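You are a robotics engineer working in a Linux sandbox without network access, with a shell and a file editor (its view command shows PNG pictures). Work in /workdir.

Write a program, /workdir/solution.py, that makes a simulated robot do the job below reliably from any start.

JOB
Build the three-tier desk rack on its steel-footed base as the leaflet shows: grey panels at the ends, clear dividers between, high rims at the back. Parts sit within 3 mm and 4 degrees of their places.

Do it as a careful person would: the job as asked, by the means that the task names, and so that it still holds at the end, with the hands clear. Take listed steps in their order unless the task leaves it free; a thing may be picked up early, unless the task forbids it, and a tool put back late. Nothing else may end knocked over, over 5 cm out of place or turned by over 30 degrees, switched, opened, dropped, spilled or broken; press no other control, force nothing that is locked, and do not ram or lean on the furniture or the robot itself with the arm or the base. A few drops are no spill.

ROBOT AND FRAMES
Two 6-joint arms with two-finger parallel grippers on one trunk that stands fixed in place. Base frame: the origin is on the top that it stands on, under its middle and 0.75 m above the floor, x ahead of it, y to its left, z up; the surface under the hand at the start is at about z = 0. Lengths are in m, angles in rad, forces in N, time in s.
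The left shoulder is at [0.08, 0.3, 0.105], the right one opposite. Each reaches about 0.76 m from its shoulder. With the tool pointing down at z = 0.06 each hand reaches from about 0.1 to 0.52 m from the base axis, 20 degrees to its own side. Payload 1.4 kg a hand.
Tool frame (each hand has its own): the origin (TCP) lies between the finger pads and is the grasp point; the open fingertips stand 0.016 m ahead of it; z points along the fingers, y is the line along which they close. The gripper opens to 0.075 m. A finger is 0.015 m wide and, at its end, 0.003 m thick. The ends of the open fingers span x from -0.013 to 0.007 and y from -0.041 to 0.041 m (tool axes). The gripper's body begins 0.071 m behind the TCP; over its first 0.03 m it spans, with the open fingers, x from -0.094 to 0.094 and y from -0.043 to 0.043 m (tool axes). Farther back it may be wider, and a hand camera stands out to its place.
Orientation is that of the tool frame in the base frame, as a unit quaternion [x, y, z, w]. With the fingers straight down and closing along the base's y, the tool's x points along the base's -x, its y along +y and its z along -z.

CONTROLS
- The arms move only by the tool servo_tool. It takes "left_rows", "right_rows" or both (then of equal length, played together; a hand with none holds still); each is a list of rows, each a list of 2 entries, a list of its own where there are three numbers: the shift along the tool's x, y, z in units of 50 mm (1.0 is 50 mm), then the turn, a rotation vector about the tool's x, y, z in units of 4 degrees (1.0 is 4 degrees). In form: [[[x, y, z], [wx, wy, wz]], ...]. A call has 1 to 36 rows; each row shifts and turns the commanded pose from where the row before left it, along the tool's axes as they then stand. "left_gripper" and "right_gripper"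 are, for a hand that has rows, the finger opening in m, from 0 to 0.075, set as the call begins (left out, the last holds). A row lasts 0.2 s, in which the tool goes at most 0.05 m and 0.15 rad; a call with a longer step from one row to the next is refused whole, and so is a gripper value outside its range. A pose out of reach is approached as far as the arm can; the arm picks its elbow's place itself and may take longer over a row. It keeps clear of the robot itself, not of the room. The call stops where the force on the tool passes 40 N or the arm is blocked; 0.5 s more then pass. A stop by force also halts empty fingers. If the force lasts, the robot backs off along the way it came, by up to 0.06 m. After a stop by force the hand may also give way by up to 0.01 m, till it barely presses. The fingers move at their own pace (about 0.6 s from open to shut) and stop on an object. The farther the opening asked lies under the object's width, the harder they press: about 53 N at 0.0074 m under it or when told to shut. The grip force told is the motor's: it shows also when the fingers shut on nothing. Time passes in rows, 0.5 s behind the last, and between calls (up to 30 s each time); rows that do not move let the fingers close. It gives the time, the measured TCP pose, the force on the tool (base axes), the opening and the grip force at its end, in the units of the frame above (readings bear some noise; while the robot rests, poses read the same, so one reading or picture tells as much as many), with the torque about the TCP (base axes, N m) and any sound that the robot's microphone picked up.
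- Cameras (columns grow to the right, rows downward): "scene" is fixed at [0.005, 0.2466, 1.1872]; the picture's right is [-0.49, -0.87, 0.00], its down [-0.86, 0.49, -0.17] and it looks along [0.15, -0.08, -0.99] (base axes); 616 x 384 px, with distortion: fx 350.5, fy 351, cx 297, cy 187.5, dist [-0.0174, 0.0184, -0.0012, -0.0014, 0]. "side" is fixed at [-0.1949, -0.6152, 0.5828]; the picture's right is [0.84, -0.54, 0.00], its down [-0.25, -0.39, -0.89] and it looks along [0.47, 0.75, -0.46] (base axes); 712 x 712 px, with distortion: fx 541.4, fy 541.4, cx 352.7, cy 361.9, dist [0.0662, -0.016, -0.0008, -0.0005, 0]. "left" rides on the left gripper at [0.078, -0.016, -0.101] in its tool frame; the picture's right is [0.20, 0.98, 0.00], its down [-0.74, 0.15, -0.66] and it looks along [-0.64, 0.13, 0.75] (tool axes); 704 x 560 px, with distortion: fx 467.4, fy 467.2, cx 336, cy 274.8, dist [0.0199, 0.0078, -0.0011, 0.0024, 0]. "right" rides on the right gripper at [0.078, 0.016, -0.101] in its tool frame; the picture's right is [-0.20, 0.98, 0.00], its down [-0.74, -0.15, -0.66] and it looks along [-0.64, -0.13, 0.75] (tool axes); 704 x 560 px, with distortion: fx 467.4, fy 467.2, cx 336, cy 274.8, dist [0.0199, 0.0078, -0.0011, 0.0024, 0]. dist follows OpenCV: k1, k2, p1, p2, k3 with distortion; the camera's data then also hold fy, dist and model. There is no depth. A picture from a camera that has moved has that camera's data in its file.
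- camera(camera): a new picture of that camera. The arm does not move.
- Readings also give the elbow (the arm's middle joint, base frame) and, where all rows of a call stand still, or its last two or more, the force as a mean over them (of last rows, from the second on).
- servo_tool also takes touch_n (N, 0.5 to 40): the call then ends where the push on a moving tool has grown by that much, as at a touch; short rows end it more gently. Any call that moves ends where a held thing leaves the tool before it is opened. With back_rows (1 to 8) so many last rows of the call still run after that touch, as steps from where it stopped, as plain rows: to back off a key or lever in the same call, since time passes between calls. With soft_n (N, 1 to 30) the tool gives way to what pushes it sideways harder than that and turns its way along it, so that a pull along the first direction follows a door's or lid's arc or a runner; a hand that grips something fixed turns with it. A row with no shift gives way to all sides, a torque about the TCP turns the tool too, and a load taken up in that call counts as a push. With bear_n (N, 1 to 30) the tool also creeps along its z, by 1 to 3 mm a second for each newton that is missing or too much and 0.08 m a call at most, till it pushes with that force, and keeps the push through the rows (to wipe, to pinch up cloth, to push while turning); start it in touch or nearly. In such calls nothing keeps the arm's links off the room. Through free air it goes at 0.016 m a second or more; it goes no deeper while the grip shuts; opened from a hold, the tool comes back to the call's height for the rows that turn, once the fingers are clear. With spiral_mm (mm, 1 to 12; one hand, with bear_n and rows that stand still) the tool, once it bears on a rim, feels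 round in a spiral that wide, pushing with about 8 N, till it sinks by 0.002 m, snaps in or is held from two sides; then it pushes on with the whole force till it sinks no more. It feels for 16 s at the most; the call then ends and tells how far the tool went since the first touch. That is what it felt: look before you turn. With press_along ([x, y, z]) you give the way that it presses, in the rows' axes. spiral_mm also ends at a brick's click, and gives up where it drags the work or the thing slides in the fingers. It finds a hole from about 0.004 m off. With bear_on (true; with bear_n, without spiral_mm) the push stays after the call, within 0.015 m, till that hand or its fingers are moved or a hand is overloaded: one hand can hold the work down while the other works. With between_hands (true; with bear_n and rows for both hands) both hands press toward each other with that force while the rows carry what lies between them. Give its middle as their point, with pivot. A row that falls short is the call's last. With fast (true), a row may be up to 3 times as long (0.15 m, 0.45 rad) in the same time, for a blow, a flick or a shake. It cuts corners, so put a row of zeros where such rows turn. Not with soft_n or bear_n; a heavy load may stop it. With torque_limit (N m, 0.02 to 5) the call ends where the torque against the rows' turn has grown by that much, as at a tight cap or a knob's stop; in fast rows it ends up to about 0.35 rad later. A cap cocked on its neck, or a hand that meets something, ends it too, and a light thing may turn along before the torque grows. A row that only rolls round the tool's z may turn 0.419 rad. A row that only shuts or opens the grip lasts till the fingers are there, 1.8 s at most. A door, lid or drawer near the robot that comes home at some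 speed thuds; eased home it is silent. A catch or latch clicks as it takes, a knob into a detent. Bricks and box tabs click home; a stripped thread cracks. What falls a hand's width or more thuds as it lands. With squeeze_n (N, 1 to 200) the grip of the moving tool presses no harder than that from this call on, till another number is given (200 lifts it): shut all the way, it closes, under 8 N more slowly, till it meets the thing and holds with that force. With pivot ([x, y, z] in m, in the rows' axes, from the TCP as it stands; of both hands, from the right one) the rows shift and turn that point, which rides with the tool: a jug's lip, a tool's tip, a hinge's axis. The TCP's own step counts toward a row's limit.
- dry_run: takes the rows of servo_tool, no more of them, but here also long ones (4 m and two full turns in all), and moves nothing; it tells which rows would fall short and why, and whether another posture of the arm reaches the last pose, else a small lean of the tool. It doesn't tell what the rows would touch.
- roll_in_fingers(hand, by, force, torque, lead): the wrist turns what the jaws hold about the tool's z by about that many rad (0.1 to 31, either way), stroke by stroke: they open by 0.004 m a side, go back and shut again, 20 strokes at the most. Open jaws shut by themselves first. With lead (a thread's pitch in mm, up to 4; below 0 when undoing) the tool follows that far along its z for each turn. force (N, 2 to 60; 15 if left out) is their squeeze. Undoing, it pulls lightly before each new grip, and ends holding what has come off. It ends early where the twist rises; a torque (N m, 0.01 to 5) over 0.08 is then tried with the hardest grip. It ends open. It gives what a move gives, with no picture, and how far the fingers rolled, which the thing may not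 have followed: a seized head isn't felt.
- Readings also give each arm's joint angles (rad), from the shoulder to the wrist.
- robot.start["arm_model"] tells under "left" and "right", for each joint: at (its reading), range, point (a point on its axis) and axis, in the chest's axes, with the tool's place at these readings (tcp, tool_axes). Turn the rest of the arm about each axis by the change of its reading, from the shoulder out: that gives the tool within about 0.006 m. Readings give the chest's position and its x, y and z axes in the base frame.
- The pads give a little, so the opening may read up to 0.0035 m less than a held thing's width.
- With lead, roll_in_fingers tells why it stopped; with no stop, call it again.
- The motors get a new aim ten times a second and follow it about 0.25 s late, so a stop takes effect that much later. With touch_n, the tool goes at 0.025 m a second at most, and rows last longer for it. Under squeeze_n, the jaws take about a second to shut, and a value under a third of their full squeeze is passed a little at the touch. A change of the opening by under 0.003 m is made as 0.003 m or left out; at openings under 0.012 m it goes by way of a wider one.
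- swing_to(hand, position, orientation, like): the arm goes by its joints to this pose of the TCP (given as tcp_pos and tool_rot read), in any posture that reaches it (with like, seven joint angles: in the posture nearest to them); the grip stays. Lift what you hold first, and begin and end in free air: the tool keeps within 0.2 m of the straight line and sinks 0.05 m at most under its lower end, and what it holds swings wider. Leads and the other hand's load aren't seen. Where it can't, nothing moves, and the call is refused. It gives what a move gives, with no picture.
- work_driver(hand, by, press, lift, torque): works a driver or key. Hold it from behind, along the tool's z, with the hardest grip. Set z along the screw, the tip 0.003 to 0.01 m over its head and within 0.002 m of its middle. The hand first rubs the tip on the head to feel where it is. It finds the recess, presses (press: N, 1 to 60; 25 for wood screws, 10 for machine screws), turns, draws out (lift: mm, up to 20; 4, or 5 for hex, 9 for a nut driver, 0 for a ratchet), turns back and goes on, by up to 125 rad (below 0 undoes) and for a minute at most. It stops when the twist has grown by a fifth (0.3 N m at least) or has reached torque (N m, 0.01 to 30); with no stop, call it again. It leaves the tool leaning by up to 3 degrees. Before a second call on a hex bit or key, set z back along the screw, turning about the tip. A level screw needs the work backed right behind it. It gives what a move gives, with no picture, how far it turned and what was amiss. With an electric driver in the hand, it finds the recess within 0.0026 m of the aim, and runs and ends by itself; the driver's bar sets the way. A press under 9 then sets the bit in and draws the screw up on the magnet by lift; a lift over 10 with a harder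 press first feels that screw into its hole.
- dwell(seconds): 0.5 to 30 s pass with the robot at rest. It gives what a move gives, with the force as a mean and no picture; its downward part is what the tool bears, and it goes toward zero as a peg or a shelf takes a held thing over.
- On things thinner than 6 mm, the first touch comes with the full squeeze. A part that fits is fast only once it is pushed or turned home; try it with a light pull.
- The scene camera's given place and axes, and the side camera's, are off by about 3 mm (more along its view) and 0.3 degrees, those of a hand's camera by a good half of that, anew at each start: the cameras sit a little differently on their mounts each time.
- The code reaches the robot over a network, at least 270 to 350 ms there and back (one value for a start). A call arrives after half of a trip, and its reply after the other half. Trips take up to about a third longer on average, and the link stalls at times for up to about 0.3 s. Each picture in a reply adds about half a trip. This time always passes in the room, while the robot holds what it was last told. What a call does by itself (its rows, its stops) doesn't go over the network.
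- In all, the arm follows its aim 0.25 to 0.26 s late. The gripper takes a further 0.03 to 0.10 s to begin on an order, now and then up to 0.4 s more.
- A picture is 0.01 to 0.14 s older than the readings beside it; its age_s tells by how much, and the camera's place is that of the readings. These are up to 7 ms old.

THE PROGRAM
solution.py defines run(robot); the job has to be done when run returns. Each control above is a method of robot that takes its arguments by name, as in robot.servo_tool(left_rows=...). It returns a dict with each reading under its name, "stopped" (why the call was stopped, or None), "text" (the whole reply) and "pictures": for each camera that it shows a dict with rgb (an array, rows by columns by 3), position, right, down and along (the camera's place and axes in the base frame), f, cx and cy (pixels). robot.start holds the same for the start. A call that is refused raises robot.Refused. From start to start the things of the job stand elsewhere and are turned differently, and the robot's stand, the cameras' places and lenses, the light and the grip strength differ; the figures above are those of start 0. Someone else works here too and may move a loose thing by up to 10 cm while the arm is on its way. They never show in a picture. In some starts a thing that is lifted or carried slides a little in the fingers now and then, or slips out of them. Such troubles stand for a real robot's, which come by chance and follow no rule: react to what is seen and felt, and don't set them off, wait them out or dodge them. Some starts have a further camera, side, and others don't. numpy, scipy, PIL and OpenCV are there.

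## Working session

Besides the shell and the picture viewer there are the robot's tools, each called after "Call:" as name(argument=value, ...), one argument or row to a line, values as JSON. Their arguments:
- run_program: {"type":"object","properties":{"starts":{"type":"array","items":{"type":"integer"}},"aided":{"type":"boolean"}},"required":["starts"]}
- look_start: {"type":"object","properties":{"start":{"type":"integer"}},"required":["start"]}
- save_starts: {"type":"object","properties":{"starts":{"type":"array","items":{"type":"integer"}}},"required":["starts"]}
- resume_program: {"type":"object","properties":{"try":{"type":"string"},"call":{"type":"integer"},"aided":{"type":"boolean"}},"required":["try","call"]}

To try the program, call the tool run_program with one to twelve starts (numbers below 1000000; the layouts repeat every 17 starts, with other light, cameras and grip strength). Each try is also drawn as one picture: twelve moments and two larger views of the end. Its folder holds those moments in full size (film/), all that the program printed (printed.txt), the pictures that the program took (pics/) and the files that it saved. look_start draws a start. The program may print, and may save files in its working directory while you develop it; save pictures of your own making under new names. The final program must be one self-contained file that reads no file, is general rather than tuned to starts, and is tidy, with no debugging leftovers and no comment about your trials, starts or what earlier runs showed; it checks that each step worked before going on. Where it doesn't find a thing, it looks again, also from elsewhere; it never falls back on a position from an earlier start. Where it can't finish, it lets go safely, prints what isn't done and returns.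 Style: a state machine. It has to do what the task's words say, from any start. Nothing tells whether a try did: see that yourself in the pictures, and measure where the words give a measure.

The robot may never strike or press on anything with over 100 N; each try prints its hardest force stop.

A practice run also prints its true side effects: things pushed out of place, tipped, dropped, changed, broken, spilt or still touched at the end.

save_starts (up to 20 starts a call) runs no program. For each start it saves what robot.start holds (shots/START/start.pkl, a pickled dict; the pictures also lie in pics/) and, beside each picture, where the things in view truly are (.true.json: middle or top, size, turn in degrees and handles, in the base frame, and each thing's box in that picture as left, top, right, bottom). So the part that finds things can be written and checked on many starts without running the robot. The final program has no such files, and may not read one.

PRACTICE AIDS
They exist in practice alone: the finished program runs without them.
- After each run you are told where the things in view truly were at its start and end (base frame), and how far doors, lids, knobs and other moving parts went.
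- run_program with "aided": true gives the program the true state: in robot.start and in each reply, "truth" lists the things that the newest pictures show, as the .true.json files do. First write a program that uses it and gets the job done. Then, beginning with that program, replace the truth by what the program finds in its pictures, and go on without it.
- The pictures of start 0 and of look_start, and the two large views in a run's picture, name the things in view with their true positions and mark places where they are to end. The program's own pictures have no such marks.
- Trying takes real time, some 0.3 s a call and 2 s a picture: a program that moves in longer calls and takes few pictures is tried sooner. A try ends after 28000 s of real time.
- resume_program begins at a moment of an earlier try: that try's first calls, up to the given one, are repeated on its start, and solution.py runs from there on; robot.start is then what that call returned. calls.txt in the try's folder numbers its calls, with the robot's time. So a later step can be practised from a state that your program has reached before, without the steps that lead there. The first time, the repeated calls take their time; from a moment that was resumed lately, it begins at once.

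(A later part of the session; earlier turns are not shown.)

View /workdir/view/a.png

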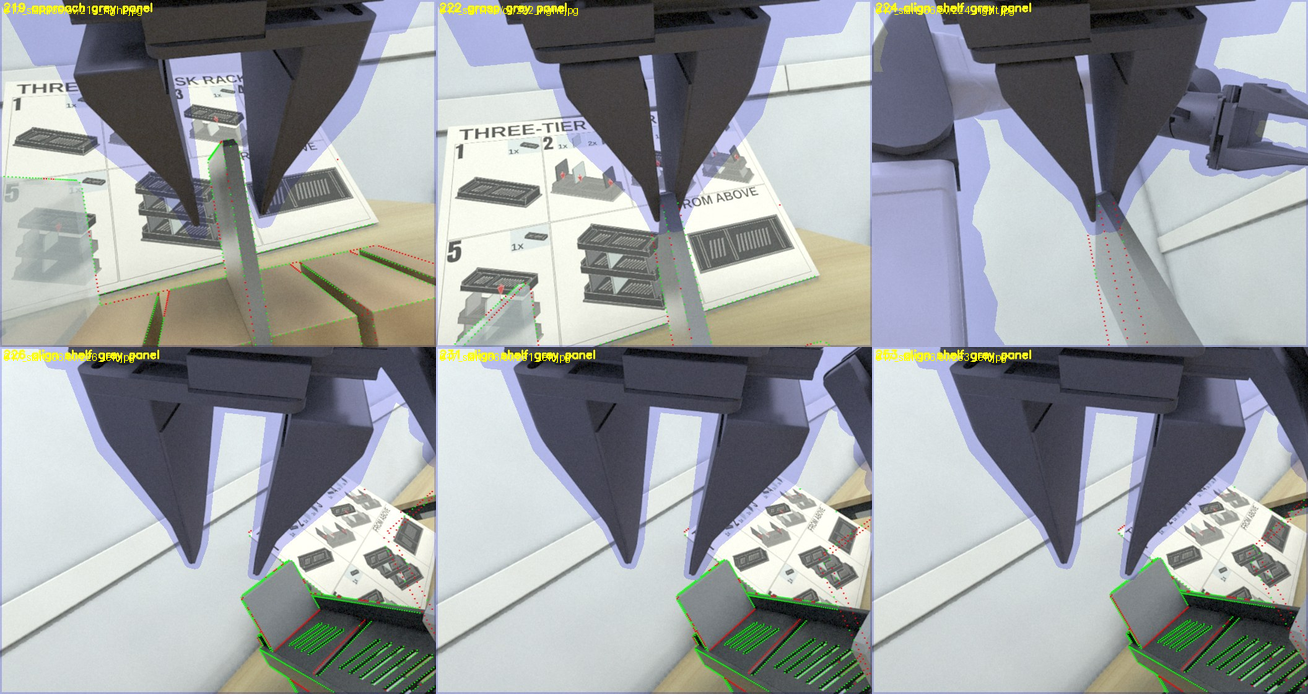

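```bash
cd /workdir && ls src dev && wc -l src/*.py && cat dev/build.sh && cat src/i_machine.py
```

```text
dev:
base0.py
bl.pkl
build.sh
d7.pkl
dbg.py
dbg2.py
dry_rows.pkl
e1.py
e2.py
e3.py
e4.py
e5.py
e6.py
e7.py
e8.py
enh.py
exp_dry.py
f3.txt
fake.py
fit4.pkl
fk.sh
kin0.py
lay.py
lays.py
lays.sh
lib0.py
mont.py
moves.py
mv0.py
n1.py
n2.py
noside.py
o0.txt
o1.txt
o14.txt
o3.txt
off.py
old.py
ov
reach.pkl
rec.pkl
replay.py
resurvey.py
seats.py
seatstat.py
sets.pkl
slides.py
sol012.py
src012
src014
src015
src_v1
t1.py
t10.py
t11.py
t12.py
t13.py
t14.py
t15.py
t16.py
t17.py
t18.py
t19.py
t2.py
t20.py
t21.py
t22.py
t23.py
t24.py
t25.py
t26.py
t27.py
t28.py
t29.py
t3.py
t30.py
t31.py
t32.py
t33.py
t34.py
t35.py
t36.py
t37.py
t38.py
t39.py
t4.py
t40.py
t41.py
t42.py
t43.py
t44.py
t45.py
t46.py
t47.py
t48.py
t49.py
t5.py
t50.py
t51.py
t52.py
t53.py
t6.py
t7.py
t8.py
t9.py
tmp35
tmp37
tmp39
tmp41
tmp43
tmp44
tmp45
tmp47
tmp48
tmp50
trk0.py
vis0.py

src:
a_geometry.py
b_shapes.py
c_vision.py
d_world.py
e_arm.py
f_route.py
g_plan.py
h_survey.py
i_machine.py
   194 src/a_geometry.py
   109 src/b_shapes.py
   235 src/c_vision.py
   188 src/d_world.py
   279 src/e_arm.py
   274 src/f_route.py
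   285 src/g_plan.py
   136 src/h_survey.py
   516 src/i_machine.py
  2216 total
#!/bin/sh
# build.sh extra files...  -> solution.py
cd /workdir; cat src/[a-z]_*.py "$@" > solution.py; python -c "import ast;ast.parse(open('/workdir/solution.py').read())"


# ---------------------------------------------------------------- looking for things

NUDGE = sigmas([10, 10, 0], [0, 0, 3])
SLIDE = sigmas([6, 0.1, 6], [0.7, 6, 0.3])
CREEP = sigmas([0.6, 0.02, 0.6], [0.12, 0.7, 0.05])
ASKEW = sigmas([1.5, 1.5, 4], [2, 2, 1])
CHARTED = sigmas([12, 12, 5], [0.3, 0.3, 4])
VAGUE = sigmas([80, 80, 0], [0, 0, 10])
SHOVED = sigmas([18, 18, 1], [0.3, 0.3, 6])
SHOVES = [frame([0.05 * (i + j / 2), 0.043 * j, 0])
          for i, j in itertools.product(range(-2, 3), repeat=2) if abs(i + j) < 3]
NEAR, FAR = 0.23, 0.42


class Eyes:
    """Takes pictures, and keeps what is believed of the things in step with them."""

    def __init__(self, world):
        self.world, self.fixed = world, [name for name in world.cameras if name not in SIDES]

    def look(self, name, *wanted, loose=None):
        """Takes a picture and learns from it; returns the fits by thing."""
        return self.study(self.world.picture(name), wanted, loose)

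    def study(self, picture, wanted=(), loose=None, ignored=None):
        """Fits all that stands on the table, then the wanted parts singly. Wanted things may
        have been nudged or have slid in the fingers; a loose one may sit askew."""
        world, fits = self.world, {}
        for thing in world.things:
            if thing.parent is None and thing is not ignored:
                slack = (NUDGE, np.eye(4)) if set(thing.family()) & set(wanted) else None
                fits[thing] = world.see(picture, thing.family(), slack)
        for thing in wanted:
            if isinstance(thing.parent, Arm):
                fits[thing] = world.see(picture, [thing], (SLIDE, inv(thing.pose)))
            elif thing.parent:
                fits[thing] = world.see(picture, [thing], (ASKEW, np.eye(4)) if thing is loose else None)
        picture.eye = world.cameras[picture.name].where()
        return fits

    def watch(self, arms, things, afresh=False, distance=NEAR):
        """Takes one of the arms to where its camera sees the things best, and returns it."""
        views = [(*viewpoint(arm, things, afresh, distance), arm) for arm in arms if not arm.load]
        return next((arm for joints, _, arm in sorted(views, key=lambda view: view[1])
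                     if joints is not None and go(arm, joints)), None)

    def confirm(self, thing):
        """Looks for a part from up to three good places; tells whether it was seen."""
        for afresh in (False, True, True):
            arm = self.watch(self.world.arms.values(), [thing], afresh)
            if arm and self.look(arm.side, thing, loose=thing)[thing].found():
                return True
        return False

    def locate(self, thing, guesses, sigma, pictures):
        """Gives a thing the one of some guessed poses that fits the pictures best."""
        trials = []
        for guess in guesses:
            thing.put(guess, sigma)
            trials.append((guess, [self.world.fit(picture, thing.family()) for picture in pictures]))
        guess, fits = max(trials, key=lambda trial: sum(fit.evidence() for fit in trial[1]))
        thing.put(guess, sigma)
        return max(fits, key=Fit.evidence)

    def seek(self, thing):
        """Looks from afar for a thing that may have been moved; tells whether it was found."""
        world, last = self.world, thing.pose
        for afresh in (False, True):
            arm = self.watch(world.arms.values(), thing.family(), afresh, FAR)
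            pictures = [world.picture(name) for name in self.fixed + ([arm.side] if arm else [])]
            for picture in pictures:
                self.study(picture, ignored=thing)
            fit = self.locate(thing, [shove @ last for shove in SHOVES], SHOVED, pictures)
            if fit.found() and fit.score > 0.55:
                world.accept(fit)
                for picture in pictures:
                    world.see(picture, thing.family())
                return True
            thing.put(last, CHARTED)
        return False

    def face(self, thing, pictures):
        """Turns a thing half round if it fits the pictures better so; tells how clear that is."""
        scores = []
        for _ in range(2):
            thing.put(thing.pose @ HALF_TURN, CHARTED)
            scores.append(sum(self.world.fit(picture, thing.family()).score for picture in pictures))
        if scores[0] > scores[1]:
            thing.put(thing.pose @ HALF_TURN, CHARTED)
        return abs(scores[0] - scores[1])

    def place(self, wanted, chart, fixed):
        """Gives each wanted thing its likeliest place by a chart and the fixed cameras' pictures."""
        world = self.world
        unplaced, world.lost = world.lost, list(wanted)
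        for thing in wanted:
            guesses = chart.candidates(thing.shape, world.things)[:6 if thing.shape is HOLDER else 1]
            guesses += [thing.pose] * (thing.shape is HOLDER and thing not in unplaced)
            if not guesses:
                continue
            world.lost.remove(thing)
            thing.put(lift(guesses[0], 0.004), CHARTED)
            if thing.shape in (SHELF, BASE):
                self.face(thing, fixed)
            else:
                if guesses[1:]:
                    self.locate(thing, guesses, CHARTED, fixed[-len(self.fixed):])
                thing.rest()
            vague = VAGUE
            for picture in fixed:
                fit = world.fit(picture, thing.family())
                if fit.found():
                    thing.loosen(vague)
                    fit.slacken(spread_of(vague))
                    world.accept(fit)
                    vague = 0 * VAGUE

    def examine(self, thing, afresh):
        """A close picture that shows a thing, or None; and whether it shows how it is turned."""
        world, family = self.world, thing.family()
        arm = self.watch(world.arms.values(), family[1:] or family, afresh)
        if arm is None:
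            return None, False
        picture = world.picture(arm.side)
        self.study(picture, ignored=thing)
        if thing.shape is HOLDER:
            self.locate(thing, thing.pose @ frame(np.outer([0, -0.044, 0.044], X)), CHARTED, [picture])
        plain = self.face(thing, [picture]) > 0.05
        found = world.see(picture, family, (NUDGE, np.eye(4))).found()
        picture.eye = world.cameras[arm.side].where()
        return picture if found else None, plain


# ---------------------------------------------------------------- the job

ROUGHLY = sigmas(1.5, 1)
ENTRY = {PANEL: 0.0157, SHELF: 0.008}
OFF_RIM = {PANEL: (0, -0.004), SHELF: (0, 0)}
LEADING_EDGE = {PANEL: frame(-0.049 * Z), SHELF: np.eye(4), BASE: np.eye(4)}
CLOSELY = {PANEL: sigmas([0.8, 1.2, 2], [1, 1.2, 0.8]), SHELF: sigmas([0.8, 1, 2], [1, 0.6, 0.4]),
           BASE: sigmas(2, 1)}
WIGGLE = np.array([(2.5, 0), (-2.5, 0), (-2.5, -2), (4.5, -2), (4.5, 2), (-4.5, 2), (0, 0)]) / 1000
RAISED = np.array([0, -0.25, 1.65, 1.35, 0, 0])
MOST_TRIES, MOST_ATTEMPTS = 4, 14


class Builder:
    """The state machine: each state is a method that returns the next one, or None at the end."""

    def __init__(self, robot):
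        self.world = world = World(robot)
        self.eyes, self.setbacks = Eyes(world), (Trouble, robot.Refused, ValueError, IndexError)
        self.trays = [world.add("shelf", SHELF, np.eye(4), CHARTED) for _ in range(3)]
        self.leaflet = world.add("leaflet", LEAFLET, np.eye(4), CHARTED)
        self.holder = world.add("holder", HOLDER, np.eye(4), CHARTED)
        self.panels = [world.add("panel", PANEL, place, sigmas([0.7, 0.7, 0.3], [0.4, 0.8, 0.4]),
                                 self.holder) for place in HOLDER_PLACES]
        for rank, panel in enumerate(self.panels):
            panel.grey = rank >= 2
        world.lost = self.trays + [self.leaflet, self.holder]
        self.shades, self.unverified = {}, []
        self.base, self.sited, self.move, self.observers = None, False, None, []
        self.tries = 0          # to seat the present part
        self.attempts = 0       # plans and setbacks since the rack last grew
        self.rechecked = False  # whether the things of the present move were sought and found

    def work(self):
        state = self.begin
        while state:
            try:
                state = state()
            except self.setbacks as trouble:
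                print(f"Setback in {state.__name__}: {trouble}")
                self.attempts += 1
                state = self.recover if self.attempts < 1.5 * MOST_ATTEMPTS else self.give_up

    # ------------------------------------------------------------ how things stand

    def rack(self):
        """The trays that are in place, from the base up."""
        return [thing for thing in self.base.family() if thing.shape is not PANEL]

    def lose(self, thing):
        """Forgets where a thing is, and raises the alarm."""
        thing.move_under(None, CHARTED)
        self.world.lost.append(thing)
        raise Trouble(f"the {thing.name} is not where it should be")

    def expect(self, name, *wanted):
        """Tells whether a new picture shows the wanted things; it is a setback if what they
        stand on is plainly not there."""
        fits = self.eyes.look(name, *wanted)
        for root in (thing.root() for thing in wanted):
            if root.parent is None and fits[root].missing() and not self.rechecked:
                raise Trouble(f"the {root.name} is not where it was")
        return all(fits[thing].found() for thing in wanted)

    def sort_panels(self):
        """Takes the lightest panels in the holder for the clear ones; tells if that is plain."""
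        shade = {panel: np.mean(self.shades[panel] or 0) for panel in self.holder.family()[1:]}
        panels, clear = sorted(shade, key=shade.get, reverse=True), sum(not p.grey for p in shade)
        for rank, panel in enumerate(panels):
            panel.grey = rank >= clear
            panel.name = "grey panel" if panel.grey else "clear divider"
        return clear in (0, len(panels)) or (all(self.shades[panel] for panel in panels)
                                             and shade[panels[clear - 1]] > shade[panels[clear]] + 0.1)

    def verify(self, thing):
        """Looks closely at a thing, from up to three places, till it is plain what it is."""
        seen = False
        self.shades.update({member: [] for member in thing.family()})
        for afresh in (False, True, True):
            picture, plain = self.eyes.examine(thing, afresh)
            if picture and thing is self.holder:
                for panel, values in lightness(picture, thing.family()[1:]).items():
                    self.shades[panel] += values
                plain = self.sort_panels()
            elif picture:
                self.shades[thing] += values_on(picture, tones(picture)[..., 0], thing, LEDGE)
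                plain = plain and len(self.shades[thing]) > 30
            seen = seen or picture is not None
            if picture and plain:
                break
        return seen

    # ------------------------------------------------------------ handling

    def held_at(self, height, aside=(0, 0)):
        """Arguments for a glide that brings the held thing to a height over its place, and
        aside from it along the axes of its support."""
        move, thing = self.move, self.move.thing
        pose = lift(move.target() @ frame(np.r_[aside, 0] @ move.place[:3, :3]), height)
        return pose @ inv(thing.pose), thing.pose @ LEADING_EDGE[thing.shape], CLOSELY[thing.shape]

    def push(self, way, force):
        """Sets the held thing upright, lowers it by some way at the most, and presses on it."""
        move, thing, edge = self.move, self.move.thing, LEADING_EDGE[self.move.thing.shape]
        miss = twist(inv(move.target() @ edge) @ thing.where() @ edge)
        miss[2:5] = max(miss[2] - way, 0), 0, 0
        move.arm.press(move.target() @ edge @ untwist(miss) @ inv(thing.pose @ edge), force)
        thing.loosen(CREEP, inv(thing.pose))

    def observe(self):
        for name in self.observers:
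            self.eyes.look(name, self.move.support, self.move.thing)

    def fall(self):
        """Takes it that the thing has fallen straight down: on a place of its move, or the table."""
        move, thing = self.move, self.move.thing
        move.arm.load, at = None, thing.where()
        for place, support in (move.origin, (move.place, move.support)):
            if support and norm((support.where() @ place - at)[:2, 3]) < 0.04:
                return thing.put(place, (1 if thing.shape is PANEL else 3) * ASKEW, support)
        height = self.world.level(at[None, :3, 3])[0] - thing.corners()[0, 2]
        thing.put(frame(np.r_[at[:2, 3], height], heading(at) * Z), CHARTED)
        if thing.shape is PANEL:
            self.world.lost.append(thing)

    def lay_down(self, arm):
        """Lowers what a hand holds onto whatever is under it, and takes it as left there."""
        if arm.load and arm.pinches():
            depths = np.arange(0, 0.5, 0.003)
            spheres = place_balls(lift(arm.load.where(), -depths), LOAD_BALLS[arm.load.shape])
            gaps = np.minimum(box_gaps(spheres, surroundings(self.world, [arm.load])), heights(spheres))
            arm.follow(arm.line(lift(arm.where(), -depths[(gaps <= 0).argmax()]), 0.005), free=False)
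        if arm.load:
            arm.load.move_under(None, CHARTED)
        arm.load = None

    def draw_back(self, arm):
        """Lifts a hand out from among the things, with its fingers open unless it holds one."""
        if not arm.load and arm.opening < OPENING:
            arm.set_fingers(OPENING)
        hand = coarse_balls(arm, arm.joints())[BALLS_TO_HAND:]
        if box_gaps(hand, surroundings(self.world, [arm.load])) < 0:
            rise(arm, PANEL)

    # ------------------------------------------------------------ states

    def begin(self):
        """Draws both hands up and back from whatever may stand around them."""
        for arm in self.world.arms.values():
            arm.follow(np.linspace(arm.joints(), RAISED, 10)[1:], rest=0, free=False)
        return self.survey

    def survey(self):
        """Looks over the whole table for what has no known place: with the fixed cameras while
        the arms swing aside, then with the hands' cameras."""
        world, wanted, chart, fixed = self.world, list(self.world.lost), Chart(), []
        arms = [arm for arm in world.arms.values() if not arm.load]
        self.unverified += [thing for thing in wanted if thing not in self.unverified + [self.leaflet]]
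        for pan in (1.2, -0.55):
            for arm in arms:
                go_lookout(arm, pan)
            for name in self.eyes.fixed:
                fixed.append(world.picture(name))
                chart.add(fixed[-1])
        self.eyes.place(wanted, chart, fixed)
        for arm, pan in itertools.product(arms, (-0.55, 0.35, 1.2)):
            if go_lookout(arm, pan):
                picture = world.picture(arm.side)
                world.bear_on(picture)
                self.eyes.study(picture)
                chart.add(picture)
        self.eyes.place(wanted, chart, fixed)
        if world.lost:
            raise Trouble(f"the {world.lost[0].name} is nowhere to be seen")
        return self.identify

    def identify(self):
        """Finds out how each tray is turned, which is the base, and which panels are clear."""
        while self.unverified:
            if not self.verify(self.unverified[0]):
                self.lose(self.unverified[0])
            self.unverified.pop(0)
        if self.base is None:
            self.base = max(self.trays, key=lambda tray: np.mean(self.shades[tray] + [0] * 10))
            self.base.name, self.base.shape = "base", BASE
        for tray in self.trays:
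            if tray.parent is None:
                tray.rest()
        return self.choose

    def choose(self):
        """Picks the next move in the leaflet's order, unless the present one is not over."""
        move, complete = self.move, len(self.rack()) == len(self.trays)
        self.tries, self.attempts = 0, self.attempts + 1
        if move and move.arm.load:
            return self.carry
        if move and move.support and move.thing.parent is move.support and not move.made():
            return self.approach if self.attempts < MOST_ATTEMPTS else self.give_up
        if complete:
            return self.finish
        if self.attempts >= MOST_ATTEMPTS:
            return self.give_up
        if not self.sited:
            self.move = Sites(self.world, self.base).move()
            self.sited = self.move is None
        if self.sited:
            self.move = next_move(self.world, self.base)
        if self.move.quality < -0.3:
            raise Trouble(f"no arm reaches for the {self.move.thing.name}")
        return self.approach

    def approach(self):
        """Brings the open fingers round the thing, looking on the way."""
        thing, arm, grip = self.move.thing, self.move.arm, self.move.grip
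        arm.opening = OPENING
        if self.world.doubt(thing, arm).max() > 0.008 and self.eyes.watch([arm], [thing]):
            self.eyes.look(arm.side, thing)
        travel(arm, hover(arm, thing.where() @ grip, thing.shape))
        self.expect(arm.side, thing)
        arm.glide(lift(thing.where() @ grip, HOVER[thing.shape] - 0.005), np.eye(4), ROUGHLY)
        self.expect(arm.side, thing)
        arm.settle(thing.where() @ grip, np.eye(4), ROUGHLY)
        self.expect(arm.side, thing)
        if norm((thing.where() @ grip - arm.where())[:3, 3]) > 0.003:
            arm.settle(thing.where() @ grip, np.eye(4), ROUGHLY)
        return self.grasp

    def grasp(self):
        """Pinches and lifts the thing, and looks how it hangs in the fingers."""
        thing, arm, grip = self.move.thing, self.move.arm, self.move.grip
        arm.set_fingers(0, 5)
        if not arm.pinches():
            raise Trouble(f"the fingers missed the {thing.name}")
        shift = twist(inv(arm.where()) @ thing.where() @ grip) * [1, 0, 1, 0, 1, 0]
        thing.put(untwist(shift) @ inv(grip), sigmas(0.2, 0.1), arm)
        thing.loosen(sigmas([1.5, 0.3, 1.5], [1, 1, 0.5]), grip)
        arm.load = thing
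        rise(arm, thing.shape)
        if self.eyes.look(arm.side, thing)[thing].missing() and thing.shape is not PANEL:
            self.lay_down(arm)
            self.lose(thing)
        return self.carry

    def carry(self):
        """Brings the thing over its place."""
        move, thing, arm = self.move, self.move.thing, self.move.arm
        travel(arm, hover(arm, self.held_at(0)[0], thing.shape))
        thing.loosen(CREEP, inv(thing.pose))
        return self.align if move.support else self.set_down

    def set_down(self):
        """Sets a tray on the table."""
        self.eyes.look(self.move.arm.side, self.move.thing)
        self.move.arm.settle(*self.held_at(0.012), tries=2)
        self.push(0.02, 2)
        return self.release

    def align(self):
        """Lines the thing up just over its slots. Its own hand's camera cannot tell how it has
        slid in the fingers, so the other one looks on; a panel comes down clear of the rim."""
        move, thing, arm = self.move, self.move.thing, self.move.arm
        self.observers, low = [arm.side], ENTRY[thing.shape] + 0.006
        self.expect(arm.side, move.support, thing)
        if self.eyes.watch([arm.other], [move.support, thing], self.tries > 1):
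            self.observers.append(arm.other.side)
        if (not self.expect(self.observers[-1], move.support, thing) or len(self.observers) < 2
                or self.world.doubt(thing, move.support)[:2].max() > 0.002):
            self.observers += self.eyes.fixed
        for _ in range(5):
            near, high = abs(move.misses()[::2, :2]).max() < 0.008, move.misses()[:, 2].min() > low + 0.005
            if high or not near:
                arm.settle(*self.held_at(HOVER[thing.shape], OFF_RIM[thing.shape]), tries=2)
            if high and near:
                arm.glide(*self.held_at(low, OFF_RIM[thing.shape]))
            if near:
                arm.settle(*self.held_at(low))
            self.observe()
            if near and (abs(move.misses()[::2, :2]) < [0.0013, 0.002]).all():
                break
        return self.seat

    def seat(self):
        """Feels the thing into its slots and pushes it home."""
        move, thing, arm = self.move, self.move.thing, self.move.arm
        entry = ENTRY[thing.shape]
        arm.glide(*self.held_at(entry - 0.006), step=0.003, rest=2, free=False)
        height = move.misses()[:, 2].mean()
        if height > entry - 0.003:
            tools = np.array([self.held_at(height - 0.002, aside)[0] for aside in WIGGLE])
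            arm.follow(arm.solve(tools).repeat(3, 0) + arm.bearing(2.5), free=False)
        for way, force in ((0.02, 2.5), (0.002, 5), (0.002, 7)):
            if move.misses()[:, 2].mean() > entry - 0.002:
                break
            self.push(way, force)
            self.observe()
            if move.misses()[:, 2].max() < 0.004:
                break
        if move.misses()[:, 2].max() < 0.8 * entry:
            return self.release
        self.tries += 1
        if self.tries >= MOST_TRIES:
            raise Trouble(f"the {thing.name} does not go in")
        arm.glide(lift(arm.where(), 0.02), np.eye(4), ROUGHLY, step=0.005, free=False)
        return self.align

    def release(self):
        """Lets go; a part in its slots centres itself."""
        move, thing, arm = self.move, self.move.thing, self.move.arm
        if move.support:
            thing.put(move.place, sigmas([0.7, 0.7, 1.2], 0.6), move.support)
        else:
            thing.move_under(None, sigmas(1.5, 1))
            thing.rest()
        arm.load, self.sited, self.rechecked = None, True, False
        arm.relax()
        arm.set_fingers(OPENING)
        rise(arm, thing.shape)
        return self.check

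    def check(self):
        """Looks whether the thing has stayed where it was put; if it sits badly, takes it again."""
        move, thing = self.move, self.move.thing
        seen = self.eyes.look(move.arm.side, thing, loose=thing)[thing].found()
        if not seen or move.support and not move.made():
            if move.support:
                thing.put(move.place, 0.5 * ASKEW, move.support)
            if not self.eyes.confirm(thing):
                self.lose(thing)
        if move.support and not move.made():
            self.tries += 1
            if self.tries >= MOST_TRIES:
                raise Trouble(f"the {thing.name} does not sit well")
            return self.approach
        if move.support in self.rack():
            thing.put(move.place, sigmas(0.5, 0.3), move.support)
            self.attempts = 0
        self.move = None
        return self.choose

    def finish(self):
        """Takes both hands well clear of the rack."""
        for arm in self.world.arms.values():
            retire(arm)
        print("The rack is built.")

    def recover(self):
        """Gets clear after a setback and finds out what has changed. A part that has given
        trouble again while it was held is taken back."""
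        world, move = self.world, self.move
        if move and move.arm.load and not move.arm.pinches():
            self.fall()
        for arm in world.arms.values():
            self.draw_back(arm)
        if move and not world.lost:
            thing, held = move.thing, move.arm.load
            for root in dict.fromkeys(part.root() for part in (move.support, thing) if part):
                if root.parent is None and not self.eyes.seek(root) and root is not self.holder:
                    self.lose(root)
            if thing.parent in self.rack() and not self.eyes.confirm(thing):
                self.lose(thing)
            if held and move.troubled:
                self.move = move.undone()
            move.troubled, self.rechecked = bool(held), True
        if any(thing.shape is PANEL for thing in world.lost):
            return self.give_up
        return self.survey if world.lost else self.identify

    def give_up(self):
        """Sets down what is still held, draws the hands back, and tells what is not done."""
        for step, arm in itertools.product((self.lay_down, self.draw_back, retire),
                                           self.world.arms.values()):
            with contextlib.suppress(*self.setbacks):
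                step(arm)
        placed = self.base.family() if self.base else []
        left = [thing.name for thing in self.trays + self.panels
                if thing not in placed or self.move and thing is self.move.thing]
        print("Not done; not in place:", ", ".join(left))


def run(robot):
    Builder(robot).work()
```

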